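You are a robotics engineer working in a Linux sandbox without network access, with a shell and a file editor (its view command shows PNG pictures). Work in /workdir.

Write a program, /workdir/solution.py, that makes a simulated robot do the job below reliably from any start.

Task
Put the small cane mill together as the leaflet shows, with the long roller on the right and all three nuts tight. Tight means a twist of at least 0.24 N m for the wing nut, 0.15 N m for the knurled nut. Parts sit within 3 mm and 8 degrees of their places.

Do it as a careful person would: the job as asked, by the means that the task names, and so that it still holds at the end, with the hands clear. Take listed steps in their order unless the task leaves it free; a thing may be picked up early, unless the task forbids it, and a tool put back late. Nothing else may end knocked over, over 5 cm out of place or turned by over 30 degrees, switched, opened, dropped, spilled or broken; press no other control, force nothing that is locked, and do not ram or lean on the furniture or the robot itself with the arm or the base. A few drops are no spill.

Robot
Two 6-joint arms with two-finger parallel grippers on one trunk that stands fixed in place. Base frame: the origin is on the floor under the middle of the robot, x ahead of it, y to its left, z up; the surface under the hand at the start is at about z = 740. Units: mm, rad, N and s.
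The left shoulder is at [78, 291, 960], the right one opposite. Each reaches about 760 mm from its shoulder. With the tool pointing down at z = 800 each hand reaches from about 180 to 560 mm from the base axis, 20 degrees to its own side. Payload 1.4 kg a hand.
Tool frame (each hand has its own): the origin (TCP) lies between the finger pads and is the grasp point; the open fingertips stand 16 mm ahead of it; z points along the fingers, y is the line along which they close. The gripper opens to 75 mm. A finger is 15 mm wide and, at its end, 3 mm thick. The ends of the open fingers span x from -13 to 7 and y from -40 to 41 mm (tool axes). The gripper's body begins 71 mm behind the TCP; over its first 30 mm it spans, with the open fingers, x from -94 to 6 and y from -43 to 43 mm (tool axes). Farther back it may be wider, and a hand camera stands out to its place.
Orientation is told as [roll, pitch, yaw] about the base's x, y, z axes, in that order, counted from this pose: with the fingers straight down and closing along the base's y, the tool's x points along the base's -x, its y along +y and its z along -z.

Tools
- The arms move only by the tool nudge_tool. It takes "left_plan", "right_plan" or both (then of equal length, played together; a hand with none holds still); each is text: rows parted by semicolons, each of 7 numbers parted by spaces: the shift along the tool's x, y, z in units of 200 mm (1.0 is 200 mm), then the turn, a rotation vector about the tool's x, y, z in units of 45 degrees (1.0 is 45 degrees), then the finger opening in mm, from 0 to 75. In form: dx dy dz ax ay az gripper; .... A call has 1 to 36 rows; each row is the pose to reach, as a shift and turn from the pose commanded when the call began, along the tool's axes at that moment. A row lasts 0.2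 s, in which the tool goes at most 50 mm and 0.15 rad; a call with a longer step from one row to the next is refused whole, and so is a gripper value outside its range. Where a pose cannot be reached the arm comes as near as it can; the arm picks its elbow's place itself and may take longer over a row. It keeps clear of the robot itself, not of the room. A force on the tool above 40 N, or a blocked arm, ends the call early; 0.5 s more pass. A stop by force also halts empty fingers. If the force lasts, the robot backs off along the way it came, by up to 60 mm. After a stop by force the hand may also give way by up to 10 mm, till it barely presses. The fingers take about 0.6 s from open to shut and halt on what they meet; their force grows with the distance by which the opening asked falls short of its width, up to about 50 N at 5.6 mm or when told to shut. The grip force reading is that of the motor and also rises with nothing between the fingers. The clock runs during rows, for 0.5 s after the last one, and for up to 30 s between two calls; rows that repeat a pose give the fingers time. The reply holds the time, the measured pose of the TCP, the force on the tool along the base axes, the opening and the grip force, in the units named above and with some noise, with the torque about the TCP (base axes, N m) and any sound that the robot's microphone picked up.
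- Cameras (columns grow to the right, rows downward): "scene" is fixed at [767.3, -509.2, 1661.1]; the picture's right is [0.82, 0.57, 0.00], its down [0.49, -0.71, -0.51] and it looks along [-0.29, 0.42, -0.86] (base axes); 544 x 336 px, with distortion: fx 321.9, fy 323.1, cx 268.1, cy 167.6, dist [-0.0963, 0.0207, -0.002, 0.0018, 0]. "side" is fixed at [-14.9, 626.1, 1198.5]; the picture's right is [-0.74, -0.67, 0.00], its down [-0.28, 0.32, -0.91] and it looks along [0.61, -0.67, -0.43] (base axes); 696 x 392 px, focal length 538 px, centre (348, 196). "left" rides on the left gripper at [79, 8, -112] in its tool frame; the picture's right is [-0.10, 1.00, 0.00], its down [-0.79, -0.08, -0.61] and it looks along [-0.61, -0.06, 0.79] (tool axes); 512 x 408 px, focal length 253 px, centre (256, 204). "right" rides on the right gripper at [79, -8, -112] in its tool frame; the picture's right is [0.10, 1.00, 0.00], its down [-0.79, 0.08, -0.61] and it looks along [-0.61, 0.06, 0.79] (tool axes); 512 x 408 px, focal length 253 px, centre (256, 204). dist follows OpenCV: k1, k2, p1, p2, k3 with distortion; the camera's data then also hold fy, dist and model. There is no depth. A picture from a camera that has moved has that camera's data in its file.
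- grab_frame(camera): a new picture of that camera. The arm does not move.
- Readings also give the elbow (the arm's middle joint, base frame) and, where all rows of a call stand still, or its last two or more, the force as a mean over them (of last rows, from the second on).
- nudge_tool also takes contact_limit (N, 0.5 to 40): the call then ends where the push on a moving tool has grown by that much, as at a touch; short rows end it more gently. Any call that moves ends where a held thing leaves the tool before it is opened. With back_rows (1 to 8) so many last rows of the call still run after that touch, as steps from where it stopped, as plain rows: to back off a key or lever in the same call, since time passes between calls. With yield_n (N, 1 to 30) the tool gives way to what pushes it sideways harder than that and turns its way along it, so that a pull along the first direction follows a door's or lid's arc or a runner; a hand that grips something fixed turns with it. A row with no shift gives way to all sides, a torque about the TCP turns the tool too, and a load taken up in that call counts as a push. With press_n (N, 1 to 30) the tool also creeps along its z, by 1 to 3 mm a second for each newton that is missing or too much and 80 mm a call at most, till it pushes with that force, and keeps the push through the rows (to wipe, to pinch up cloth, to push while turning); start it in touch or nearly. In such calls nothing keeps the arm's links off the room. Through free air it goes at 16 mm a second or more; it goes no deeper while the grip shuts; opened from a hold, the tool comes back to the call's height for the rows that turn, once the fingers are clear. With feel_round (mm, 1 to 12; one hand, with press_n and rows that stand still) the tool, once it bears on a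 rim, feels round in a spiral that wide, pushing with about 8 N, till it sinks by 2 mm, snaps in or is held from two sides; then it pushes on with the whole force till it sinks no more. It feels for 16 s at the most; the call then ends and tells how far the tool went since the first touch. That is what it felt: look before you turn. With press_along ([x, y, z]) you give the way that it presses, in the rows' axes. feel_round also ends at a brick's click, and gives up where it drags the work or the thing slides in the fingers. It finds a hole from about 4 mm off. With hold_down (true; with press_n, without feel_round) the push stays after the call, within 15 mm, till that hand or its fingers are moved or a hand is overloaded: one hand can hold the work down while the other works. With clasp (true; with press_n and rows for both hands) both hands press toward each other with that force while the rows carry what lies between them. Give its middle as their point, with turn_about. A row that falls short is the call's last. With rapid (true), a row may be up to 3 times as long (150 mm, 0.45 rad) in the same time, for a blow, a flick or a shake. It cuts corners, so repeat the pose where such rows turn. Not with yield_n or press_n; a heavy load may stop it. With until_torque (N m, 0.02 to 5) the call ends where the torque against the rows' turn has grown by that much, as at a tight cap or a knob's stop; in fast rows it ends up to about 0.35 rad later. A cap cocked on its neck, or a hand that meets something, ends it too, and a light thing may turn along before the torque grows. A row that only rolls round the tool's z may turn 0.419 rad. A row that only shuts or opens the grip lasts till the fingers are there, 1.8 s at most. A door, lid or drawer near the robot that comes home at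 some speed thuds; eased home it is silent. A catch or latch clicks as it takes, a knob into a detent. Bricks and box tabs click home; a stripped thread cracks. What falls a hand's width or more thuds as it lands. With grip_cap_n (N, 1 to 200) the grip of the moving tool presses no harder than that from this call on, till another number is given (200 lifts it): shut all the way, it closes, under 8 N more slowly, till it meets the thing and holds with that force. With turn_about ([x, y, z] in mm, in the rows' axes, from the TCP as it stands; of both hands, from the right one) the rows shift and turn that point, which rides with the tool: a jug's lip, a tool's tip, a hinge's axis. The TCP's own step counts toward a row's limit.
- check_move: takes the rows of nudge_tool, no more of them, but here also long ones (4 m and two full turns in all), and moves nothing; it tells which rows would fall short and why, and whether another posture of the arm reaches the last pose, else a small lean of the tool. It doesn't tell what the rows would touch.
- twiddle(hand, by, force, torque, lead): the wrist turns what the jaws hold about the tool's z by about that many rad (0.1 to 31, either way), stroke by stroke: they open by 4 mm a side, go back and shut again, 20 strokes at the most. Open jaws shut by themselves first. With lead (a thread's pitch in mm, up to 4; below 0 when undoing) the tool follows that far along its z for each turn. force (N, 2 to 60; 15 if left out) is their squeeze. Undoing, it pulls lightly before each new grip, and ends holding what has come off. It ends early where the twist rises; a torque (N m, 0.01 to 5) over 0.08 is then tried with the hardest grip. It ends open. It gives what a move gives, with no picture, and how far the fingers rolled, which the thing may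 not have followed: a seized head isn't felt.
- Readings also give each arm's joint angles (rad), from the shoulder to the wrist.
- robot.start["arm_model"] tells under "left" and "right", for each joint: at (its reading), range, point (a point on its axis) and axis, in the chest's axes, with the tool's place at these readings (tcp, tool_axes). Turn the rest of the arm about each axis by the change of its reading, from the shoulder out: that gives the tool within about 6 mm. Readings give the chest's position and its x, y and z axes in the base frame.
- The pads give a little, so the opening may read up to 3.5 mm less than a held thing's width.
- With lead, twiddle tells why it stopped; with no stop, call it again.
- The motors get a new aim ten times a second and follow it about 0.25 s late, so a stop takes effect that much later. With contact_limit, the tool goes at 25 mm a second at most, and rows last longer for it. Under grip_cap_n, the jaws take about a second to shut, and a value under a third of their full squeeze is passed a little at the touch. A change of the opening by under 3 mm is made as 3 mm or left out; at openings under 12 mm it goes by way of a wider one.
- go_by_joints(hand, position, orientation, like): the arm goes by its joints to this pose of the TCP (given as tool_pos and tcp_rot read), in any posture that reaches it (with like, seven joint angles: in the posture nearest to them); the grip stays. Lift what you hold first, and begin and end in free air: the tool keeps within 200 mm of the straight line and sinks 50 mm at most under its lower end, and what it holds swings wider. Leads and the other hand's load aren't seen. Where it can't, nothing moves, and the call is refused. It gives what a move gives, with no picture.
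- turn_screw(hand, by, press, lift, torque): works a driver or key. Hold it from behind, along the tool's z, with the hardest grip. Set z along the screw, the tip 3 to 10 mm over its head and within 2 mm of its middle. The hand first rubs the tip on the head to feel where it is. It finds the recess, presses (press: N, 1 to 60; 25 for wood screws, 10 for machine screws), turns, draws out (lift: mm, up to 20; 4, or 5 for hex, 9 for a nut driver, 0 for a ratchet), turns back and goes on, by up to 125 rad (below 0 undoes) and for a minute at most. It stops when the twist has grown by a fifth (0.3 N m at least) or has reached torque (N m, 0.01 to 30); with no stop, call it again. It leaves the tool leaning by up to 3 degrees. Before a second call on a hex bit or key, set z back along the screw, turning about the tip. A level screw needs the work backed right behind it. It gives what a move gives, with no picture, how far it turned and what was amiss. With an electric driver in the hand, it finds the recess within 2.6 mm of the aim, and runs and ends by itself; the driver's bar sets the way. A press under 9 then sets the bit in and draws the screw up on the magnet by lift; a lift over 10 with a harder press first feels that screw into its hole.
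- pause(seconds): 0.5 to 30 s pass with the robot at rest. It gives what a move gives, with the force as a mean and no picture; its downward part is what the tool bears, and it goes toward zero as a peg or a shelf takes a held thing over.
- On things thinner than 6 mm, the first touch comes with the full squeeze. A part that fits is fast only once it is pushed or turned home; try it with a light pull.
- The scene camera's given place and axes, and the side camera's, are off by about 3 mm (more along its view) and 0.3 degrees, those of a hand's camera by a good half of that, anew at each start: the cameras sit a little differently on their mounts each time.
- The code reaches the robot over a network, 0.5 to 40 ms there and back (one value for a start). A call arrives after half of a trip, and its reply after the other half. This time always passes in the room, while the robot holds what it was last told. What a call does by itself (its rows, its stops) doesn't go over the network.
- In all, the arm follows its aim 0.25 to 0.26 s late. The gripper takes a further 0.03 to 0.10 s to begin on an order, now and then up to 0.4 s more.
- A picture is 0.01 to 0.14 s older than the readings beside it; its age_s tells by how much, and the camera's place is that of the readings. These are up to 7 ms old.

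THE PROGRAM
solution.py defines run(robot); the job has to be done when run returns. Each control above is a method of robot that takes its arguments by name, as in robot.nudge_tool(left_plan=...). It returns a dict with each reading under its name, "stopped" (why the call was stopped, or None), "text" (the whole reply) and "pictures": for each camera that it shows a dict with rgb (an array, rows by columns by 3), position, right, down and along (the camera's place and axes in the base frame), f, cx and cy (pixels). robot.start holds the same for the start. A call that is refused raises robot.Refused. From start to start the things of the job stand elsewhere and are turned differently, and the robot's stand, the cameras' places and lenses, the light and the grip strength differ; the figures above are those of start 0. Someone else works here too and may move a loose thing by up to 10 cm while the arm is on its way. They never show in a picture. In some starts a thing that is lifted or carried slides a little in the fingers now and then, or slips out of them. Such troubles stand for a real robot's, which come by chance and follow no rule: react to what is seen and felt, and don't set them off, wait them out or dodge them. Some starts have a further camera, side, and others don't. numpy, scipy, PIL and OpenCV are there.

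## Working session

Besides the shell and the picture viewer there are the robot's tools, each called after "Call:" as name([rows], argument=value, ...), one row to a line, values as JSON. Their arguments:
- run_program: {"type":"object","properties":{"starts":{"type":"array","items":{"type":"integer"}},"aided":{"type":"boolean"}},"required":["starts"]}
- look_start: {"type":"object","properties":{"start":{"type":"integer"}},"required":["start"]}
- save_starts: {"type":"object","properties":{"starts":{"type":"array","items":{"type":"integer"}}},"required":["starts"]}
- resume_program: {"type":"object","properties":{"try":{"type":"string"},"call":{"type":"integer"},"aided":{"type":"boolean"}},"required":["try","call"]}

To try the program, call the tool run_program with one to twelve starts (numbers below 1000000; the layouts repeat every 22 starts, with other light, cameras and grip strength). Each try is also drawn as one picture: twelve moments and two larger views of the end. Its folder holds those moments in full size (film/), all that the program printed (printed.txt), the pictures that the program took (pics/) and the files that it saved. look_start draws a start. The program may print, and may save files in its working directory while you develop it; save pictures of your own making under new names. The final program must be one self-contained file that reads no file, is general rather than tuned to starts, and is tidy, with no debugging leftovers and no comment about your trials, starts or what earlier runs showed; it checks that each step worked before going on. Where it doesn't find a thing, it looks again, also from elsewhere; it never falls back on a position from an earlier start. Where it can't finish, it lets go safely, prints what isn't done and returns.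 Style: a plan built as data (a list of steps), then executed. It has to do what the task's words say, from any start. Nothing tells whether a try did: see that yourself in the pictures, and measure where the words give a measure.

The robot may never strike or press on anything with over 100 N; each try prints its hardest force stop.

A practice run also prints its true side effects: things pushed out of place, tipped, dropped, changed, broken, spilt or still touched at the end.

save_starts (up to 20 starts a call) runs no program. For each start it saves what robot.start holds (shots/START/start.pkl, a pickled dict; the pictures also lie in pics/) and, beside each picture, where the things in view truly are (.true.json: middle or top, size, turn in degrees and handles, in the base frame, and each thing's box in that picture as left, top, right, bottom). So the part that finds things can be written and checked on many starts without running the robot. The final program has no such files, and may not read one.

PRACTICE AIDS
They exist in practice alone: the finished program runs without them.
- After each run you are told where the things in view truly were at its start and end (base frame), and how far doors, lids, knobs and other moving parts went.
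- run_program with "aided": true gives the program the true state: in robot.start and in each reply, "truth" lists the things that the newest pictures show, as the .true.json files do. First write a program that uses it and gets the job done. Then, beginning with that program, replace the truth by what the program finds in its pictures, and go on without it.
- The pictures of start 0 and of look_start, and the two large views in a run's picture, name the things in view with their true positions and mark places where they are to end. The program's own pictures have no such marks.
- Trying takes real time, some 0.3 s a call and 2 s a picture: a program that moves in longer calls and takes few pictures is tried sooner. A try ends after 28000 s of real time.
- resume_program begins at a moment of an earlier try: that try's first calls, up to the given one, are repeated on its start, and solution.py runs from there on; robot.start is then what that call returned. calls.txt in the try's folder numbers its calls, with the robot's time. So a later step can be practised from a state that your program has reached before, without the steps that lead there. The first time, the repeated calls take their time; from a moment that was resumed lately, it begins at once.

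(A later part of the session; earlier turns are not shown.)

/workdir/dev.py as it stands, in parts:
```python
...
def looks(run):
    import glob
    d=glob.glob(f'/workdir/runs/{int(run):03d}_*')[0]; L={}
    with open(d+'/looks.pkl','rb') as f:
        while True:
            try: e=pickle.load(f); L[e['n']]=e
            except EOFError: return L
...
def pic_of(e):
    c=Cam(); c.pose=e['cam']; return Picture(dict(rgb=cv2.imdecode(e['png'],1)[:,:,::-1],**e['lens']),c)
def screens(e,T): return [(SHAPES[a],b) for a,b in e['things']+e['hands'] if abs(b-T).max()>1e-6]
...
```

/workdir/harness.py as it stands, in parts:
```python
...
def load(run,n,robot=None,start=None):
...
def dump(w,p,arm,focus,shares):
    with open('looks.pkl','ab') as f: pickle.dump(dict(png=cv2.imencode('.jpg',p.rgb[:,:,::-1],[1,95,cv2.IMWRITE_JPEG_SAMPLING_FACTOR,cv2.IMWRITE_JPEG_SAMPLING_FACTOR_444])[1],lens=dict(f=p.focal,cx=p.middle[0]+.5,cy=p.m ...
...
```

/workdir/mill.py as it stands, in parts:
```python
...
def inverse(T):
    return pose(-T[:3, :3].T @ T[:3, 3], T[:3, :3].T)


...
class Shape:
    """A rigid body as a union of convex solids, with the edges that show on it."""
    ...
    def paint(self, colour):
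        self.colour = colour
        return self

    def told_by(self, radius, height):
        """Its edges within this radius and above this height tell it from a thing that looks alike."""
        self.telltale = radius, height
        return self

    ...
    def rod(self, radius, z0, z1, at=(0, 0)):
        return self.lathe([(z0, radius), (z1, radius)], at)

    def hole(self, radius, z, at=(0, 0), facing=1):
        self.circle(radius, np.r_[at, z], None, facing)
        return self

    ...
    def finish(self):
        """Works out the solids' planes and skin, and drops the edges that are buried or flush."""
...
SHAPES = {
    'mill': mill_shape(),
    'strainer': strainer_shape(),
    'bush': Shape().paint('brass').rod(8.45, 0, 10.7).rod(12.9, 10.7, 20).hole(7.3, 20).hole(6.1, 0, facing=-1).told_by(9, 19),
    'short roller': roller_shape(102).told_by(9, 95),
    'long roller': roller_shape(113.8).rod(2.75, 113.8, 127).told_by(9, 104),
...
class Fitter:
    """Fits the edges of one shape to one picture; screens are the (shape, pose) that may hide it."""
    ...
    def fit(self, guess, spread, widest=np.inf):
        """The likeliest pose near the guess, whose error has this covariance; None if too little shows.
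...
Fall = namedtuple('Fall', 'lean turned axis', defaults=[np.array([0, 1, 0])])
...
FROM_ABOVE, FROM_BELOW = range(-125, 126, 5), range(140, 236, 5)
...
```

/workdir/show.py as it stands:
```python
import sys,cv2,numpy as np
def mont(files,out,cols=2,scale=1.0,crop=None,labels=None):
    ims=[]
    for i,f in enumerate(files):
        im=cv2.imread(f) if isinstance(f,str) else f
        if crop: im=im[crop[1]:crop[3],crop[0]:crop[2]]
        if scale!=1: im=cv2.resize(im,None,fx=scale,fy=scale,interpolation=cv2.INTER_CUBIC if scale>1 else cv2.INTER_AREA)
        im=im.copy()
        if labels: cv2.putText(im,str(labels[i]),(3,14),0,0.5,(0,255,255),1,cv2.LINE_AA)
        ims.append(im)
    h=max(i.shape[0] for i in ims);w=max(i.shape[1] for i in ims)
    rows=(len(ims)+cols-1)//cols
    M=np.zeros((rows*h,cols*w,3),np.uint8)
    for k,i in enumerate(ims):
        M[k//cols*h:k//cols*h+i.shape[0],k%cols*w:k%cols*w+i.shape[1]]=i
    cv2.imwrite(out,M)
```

View /workdir/v/a.png

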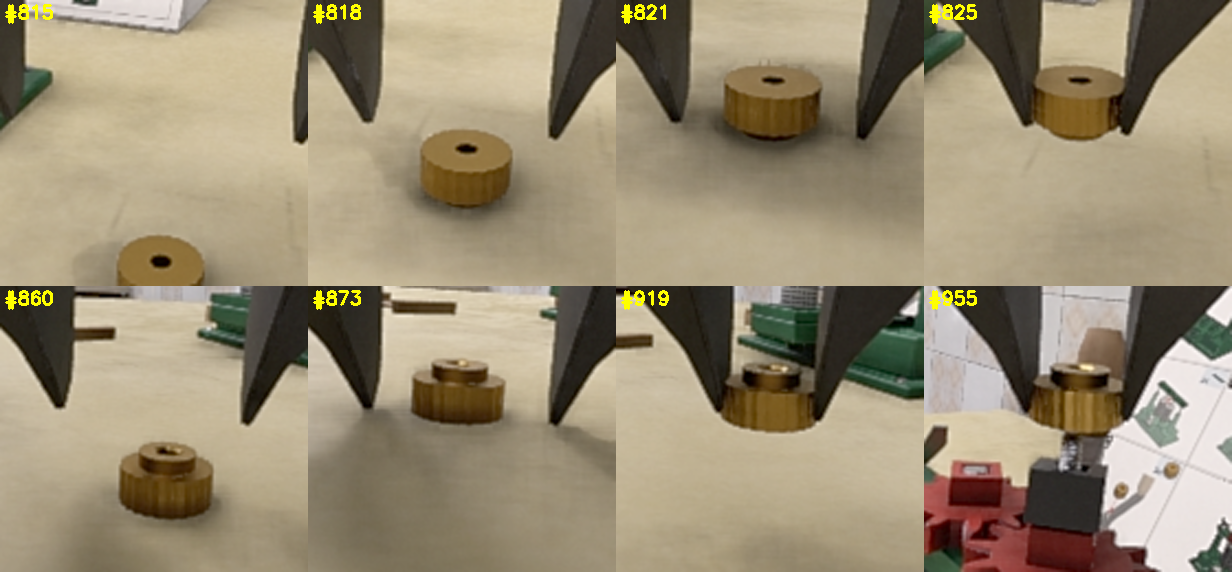

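```bash
cd /workdir
cat dev.py | cut -c1-220; sed -n 1,25p ov.py | cut -c1-200; ls *.py | tr '\n' ' '
```

```text
import os; os.environ['OPENBLAS_NUM_THREADS']='1'
import sys,pickle,time,copy; sys.path.insert(0,'/workdir')
import mill
from mill import *
from show import mont
np.set_printoptions(precision=2,suppress=True,linewidth=220)
NAMES={'brass bush':'bush','short roller':'short roller','long roller':'long roller','mill gear':'gear','bridge plate':'plate','mill crank':'crank','drain strainer':'strainer','wing nut':'wing nut','knurled nut':'knurled
def true_pose(t):
    k=NAMES.get(t['name']); T=flat_pose(*t['centre'][:2],t['foot_top_z'][0],t['yaw']*DEG)
    return k,(T@pose([-52,0,0]) if k=='crank' else T)
def overlay(w,pic,scale=2,things=None,box=None):
    im=cv2.resize((255*(pic.rgb[:,:,::-1]/255.)**.6).astype(np.uint8),None,fx=scale,fy=scale,interpolation=cv2.INTER_CUBIC)
    for t in things or w.things+pic.camera.parent.fingers:
        f=w.fitter(pic,t.shape,t); f.MOST=900; P=f.visible(t.pose)[0]
        for p in (pic.project(apply(t.pose,P))[0]+.5)*scale-.5: cv2.circle(im,(int(p[0]*16),int(p[1]*16)),int(min(16,5*scale)),(255,0,255),-1,cv2.LINE_AA,4)
    im=np.ascontiguousarray(im[::-1,::-1])
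    return im if box is None else im[int(box[1]*scale):int(box[3]*scale),int(box[0]*scale):int(box[2]*scale)]
class Fake:
    def __init__(s,start): s.start=start
def replay(w,e):
    a=getattr(w,e['side']); a.q,a.aim,a.opening=e['q'],e['aim'],e['opening']
    for f,s in zip(a.fingers,(-.5,.5)): f.local=pose((0,s*a.opening,0))
    a.catch_up(); return a,Picture(e['pic'],a.camera)
def truth_of(k):
    import json,glob
    return [true_pose(t) for t in json.load(open(f'/workdir/shots/{k%22}/pics/000_scene.true.json'))['things'] if t['name'] in NAMES]
def looks(run):
    import glob
    d=glob.glob(f'/workdir/runs/{int(run):03d}_*')[0]; L={}
    with open(d+'/looks.pkl','rb') as f:
        while True:
            try: e=pickle.load(f); L[e['n']]=e
            except EOFError: return L
class Cam: pass
def pic_of(e):
    c=Cam(); c.pose=e['cam']; return Picture(dict(rgb=cv2.imdecode(e['png'],1)[:,:,::-1],**e['lens']),c)
def screens(e,T): return [(SHAPES[a],b) for a,b in e['things']+e['hands'] if abs(b-T).max()>1e-6]
def draw(p,items,scr,s=4,centre=None,b=40,col=(255,0,255)):
    im=cv2.resize((255*(p.rgb[:,:,::-1]/255.)**.6).astype(np.uint8),None,fx=s,fy=s,interpolation=cv2.INTER_CUBIC)
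    for k,T in items:
        f=Fitter(p,SHAPES[k],[x for x in scr if abs(x[1]-T).max()>1e-6]); f.MOST=700 if k=='mill' else 260
        for x in (p.project(apply(T,f.visible(T)[0]))[0]+.5)*s-.5: cv2.circle(im,(int(x[0]*16),int(x[1]*16)),16,col,-1,cv2.LINE_AA,4)
    if centre is not None:
        u=np.clip(p.project(centre)[0],b,p.size-b); im=im[int((u[1]-b)*s):int((u[1]+b)*s),int((u[0]-b)*s):int((u[0]+b)*s)]
    return np.ascontiguousarray(im[::-1,::-1])
# python3 ov.py RUN n1 n2 ... [-s scale] [-b halfbox] : overlays round the focus thing
from dev import *
import glob,json,argparse
ap=argparse.ArgumentParser(); ap.add_argument('run'); ap.add_argument('start'); ap.add_argument('ns',nargs='*',type=int); ap.add_argument('-s',type=float,default=3); ap.add_argument('-b',type=int,defa
d=f'runs/{int(A.run):03d}_start{A.start}'; L={}
with open(d+'/looks.pkl','rb') as f:
    while True:
        try: e=pickle.load(f); L[e['n']]=e
        except EOFError: break
if not A.ns: print(' '.join('%d%s'%(n,e['side'][0]) for n,e in L.items())); sys.exit()
class C: pass
ims=[];labs=[]
for n in A.ns:
    n=min(L,key=lambda m:abs(m-n)); e=L[n]; c=C(); c.pose=e['cam']
    p=Picture(dict(rgb=cv2.imdecode(e['png'],1)[:,:,::-1],**e['lens']),c); s=A.s
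    im=cv2.resize((255*(p.rgb[:,:,::-1]/255.)**.6).astype(np.uint8),None,fx=s,fy=s,interpolation=cv2.INTER_CUBIC)
    for i,(k,T) in enumerate([] if A.r else e['things']+e['hands'][:2]+e['hands'][3:6]):
        if k in('palm','camera'): continue
        f=Fitter(p,SHAPES[k],[(SHAPES[a],b) for a,b in e['things']+e['hands'] if b is not T]); f.MOST=700 if k=='mill' else 260
        for x in (p.project(apply(T,f.visible(T)[0]))[0]+.5)*s-.5: cv2.circle(im,(int(x[0]*16),int(x[1]*16)),int(min(14,6*s)),(255,0,255),-1,cv2.LINE_AA,4)
    if e['focus'] and A.b:
        k,T=e['focus'][0]; u=p.project(apply(T,SHAPES[k].centre))[0]; u=np.clip(u,A.b,p.size-A.b); im=im[int((u[1]-A.b)*s):int((u[1]+A.b)*s),int((u[0]-A.b)*s):int((u[0]+A.b)*s)]
    ims.append(np.ascontiguousarray(im[::-1,::-1])); labs.append('%d%s %s'%(n,e['side'][0],[x and round(float(x),2) for x in e['shares']]))
mont(ims,'v/a.png',min(A.c,len(ims)),labels=labs)
acc.py build.py bushes.py cal1.py cal2.py col1.py cyc.py data.py det1.py det2.py det3.py det4.py dev.py dips.py e1.py e2.py e3.py edge1.py err1.py err2.py err3.py fall.py fing.py fing2.py full.py gate1.py grip1.py harness.py init_base.py kin.py kin0.py mill.py mills.py miss.py models.py ov.py path1.py pl2.py plan1.py plan2.py plate1.py plate2.py plate3.py plate4.py plate5.py probe1.py probe10.py probe2.py probe3.py probe4.py probe5.py probe6.py probe7.py probe8.py probe9.py proto.py rl1.py rl2.py rob.py roll1.py sheet.py show.py showcal.py slides.py snug.py snug2.py solution.py srch.py srch0.py srch1.py srch2.py st1.py strokes.py sub.py sw.py t1.py t2.py t3.py t4.py t5.py tr.py vf.py vf2.py vis.py 
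```

```bash
cd /workdir && cat > kn1.py <<'EOF'
from dev import *
import glob,json
def nut(r=7.5,h=4.0,R=12.7,top=14): return Shape().paint('brass').rod(r,0,h).rod(R,h,top).hole(3,top).hole(3,0,facing=-1).told_by(9,-1).finish()
OLD=SHAPES['knurled nut']
def load_looks():
    if os.path.exists('kn.pkl'): return pickle.load(open('kn.pkl','rb'))
    out=[]
    for f in sorted(glob.glob('runs/066_start4[5-8]/looks.pkl')+glob.glob('runs/070_*/looks.pkl')+glob.glob('runs/062_start4[23]/looks.pkl')):
        with open(f,'rb') as h:
            while True:
                try: e=pickle.load(h)
                except EOFError: break
                if e['focus'] and e['focus'][0][0]=='knurled nut' and e['shares'][0]: out.append(dict(e,run=f[5:16]))
    pickle.dump(out,open('kn.pkl','wb')); return out
if __name__=='__main__':
    E=load_looks(); print(len(E))
    def cls(e):
        T=e['focus'][0][1]; M=dict(e['things'])['mill']; z=(inverse(M)@T)[2,3]
        return 'table' if z<5 else 'lifted' if z<100 else 'over' if z>171 else 'on'
    S=np.diag(np.square([.8,.8,.8,.01,.01,.01])); models={'old':OLD,'7.5/4':nut(),'7.5/3.5':nut(h=3.5),'7.5/4.5':nut(h=4.5),'7/4':nut(7),'8/4':nut(8)}
    res={}
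    for e in E:
        p=pic_of(e); T=e['focus'][0][1]; scr=screens(e,T)
        for k,s in models.items():
            f=Fitter(p,s,scr).fit(T,S)
            if f: res.setdefault((cls(e),k),[]).append((f.share,f.count,f.telltale,(f.pose-T)[2,3],np.linalg.norm((f.pose-T)[:2,3])))
    for k,v in sorted(res.items()):
        v=np.array(v); print(k,len(v),'share %.2f min %.2f count %.0f tell %.2f dz %.2f+-%.2f dxy %.2f'%(v[:,0].mean(),v[:,0].min(),v[:,1].mean(),v[:,2].mean(),v[:,3].mean(),v[:,3].std(),v[:,4].mean()))
EOF
python3 kn1.py
```

```text
307
('lifted', '7.5/3.5') 8 share 0.71 min 0.62 count 108 tell 0.78 dz -0.09+-0.08 dxy 0.12
('lifted', '7.5/4') 8 share 0.80 min 0.71 count 108 tell 0.78 dz -0.08+-0.09 dxy 0.13
('lifted', '7.5/4.5') 8 share 0.79 min 0.73 count 109 tell 0.75 dz -0.14+-0.08 dxy 0.17
('lifted', '7/4') 8 share 0.76 min 0.67 count 107 tell 0.70 dz -0.13+-0.08 dxy 0.17
('lifted', '8/4') 8 share 0.81 min 0.72 count 110 tell 0.79 dz -0.03+-0.09 dxy 0.13
('lifted', 'old') 8 share 0.62 min 0.52 count 93 tell 0.64 dz -0.01+-0.03 dxy 0.13
('on', '7.5/3.5') 209 share 0.66 min 0.35 count 127 tell 0.57 dz -0.02+-0.11 dxy 0.14
('on', '7.5/4') 209 share 0.65 min 0.38 count 128 tell 0.55 dz -0.13+-0.11 dxy 0.20
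('on', '7.5/4.5') 209 share 0.59 min 0.35 count 130 tell 0.53 dz -0.19+-0.11 dxy 0.26
('on', '7/4') 209 share 0.65 min 0.32 count 128 tell 0.54 dz -0.13+-0.12 dxy 0.21
('on', '8/4') 209 share 0.65 min 0.38 count 129 tell 0.55 dz -0.12+-0.12 dxy 0.20
('on', 'old') 209 share 0.56 min 0.27 count 122 tell 0.59 dz -0.00+-0.08 dxy 0.12
('over', '7.5/3.5') 46 share 0.58 min 0.48 count 81 tell 0.63 dz -0.01+-0.08 dxy 0.09
('over', '7.5/4') 46 share 0.62 min 0.50 count 82 tell 0.64 dz -0.07+-0.11 dxy 0.11
('over', '7.5/4.5') 46 share 0.60 min 0.44 count 82 tell 0.63 dz -0.13+-0.12 dxy 0.14
('over', '7/4') 46 share 0.61 min 0.50 count 81 tell 0.59 dz -0.11+-0.10 dxy 0.10
('over', '8/4') 46 share 0.62 min 0.47 count 83 tell 0.63 dz -0.03+-0.12 dxy 0.11
('over', 'old') 46 share 0.51 min 0.40 count 71 tell 0.50 dz 0.00+-0.07 dxy 0.10
('table', '7.5/3.5') 44 share 0.73 min 0.62 count 133 tell 0.64 dz 0.12+-0.07 dxy 0.10
('table', '7.5/4') 44 share 0.79 min 0.71 count 134 tell 0.67 dz 0.08+-0.05 dxy 0.09
('table', '7.5/4.5') 44 share 0.76 min 0.68 count 136 tell 0.65 dz 0.01+-0.05 dxy 0.14
('table', '7/4') 44 share 0.77 min 0.68 count 133 tell 0.62 dz 0.07+-0.05 dxy 0.09
('table', '8/4') 44 share 0.79 min 0.72 count 137 tell 0.69 dz 0.10+-0.06 dxy 0.09
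('table', 'old') 44 share 0.73 min 0.63 count 126 tell 0.64 dz 0.04+-0.03 dxy 0.10
```

```bash
cd /workdir && ls && wc -l src/*.py
```

```text
Cs.pkl
__pycache__
acc.py
build.py
bushes.py
cal.pkl
cal1.py
cal2.py
col1.py
cyc.py
data.py
det1.py
det2.py
det3.py
det4.py
dev.py
dips.py
e1.py
e2.py
e3.py
edge1.py
err1.py
err2.py
err3.py
fall.py
fing.py
fing2.py
full.py
gate1.py
grip1.py
harness.py
init_base.py
kin.py
kin0.py
kn.pkl
kn1.py
lg.sh
mill.py
mills.pkl
mills.py
miss.py
miss40.pkl
miss41.pkl
models.py
old
ov.py
path1.py
pics
pl2.py
plan1.py
plan2.py
plate1.py
plate2.py
plate3.py
plate4.py
plate5.py
probe.pkl
probe1.py
probe10.py
probe2.py
probe3.py
probe4.py
probe5.py
probe6.py
probe7.py
probe8.py
probe9.py
proto.py
rl1.py
rl2.py
rob.py
roll1.py
runs
sheet.py
shots
show.py
showcal.py
slides.py
snug.py
snug2.py
solution.py
src
srch.py
srch0.py
srch1.py
srch2.py
st1.py
start0
strokes.py
sub.py
sw.py
t1.py
t2.py
t3.py
t4.py
t5.py
tr.py
v
vf.py
vf2.py
vis.py
    32 src/00_head.py
   154 src/10_geometry.py
   306 src/20_shapes.py
   207 src/30_sight.py
    99 src/40_belief.py
   249 src/50_arm.py
   307 src/60_world.py
   214 src/70_routes.py
   182 src/75_grips.py
   172 src/80_handling.py
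   273 src/85_fitting.py
   168 src/90_nuts.py
   120 src/95_plan.py
  2483 total
```

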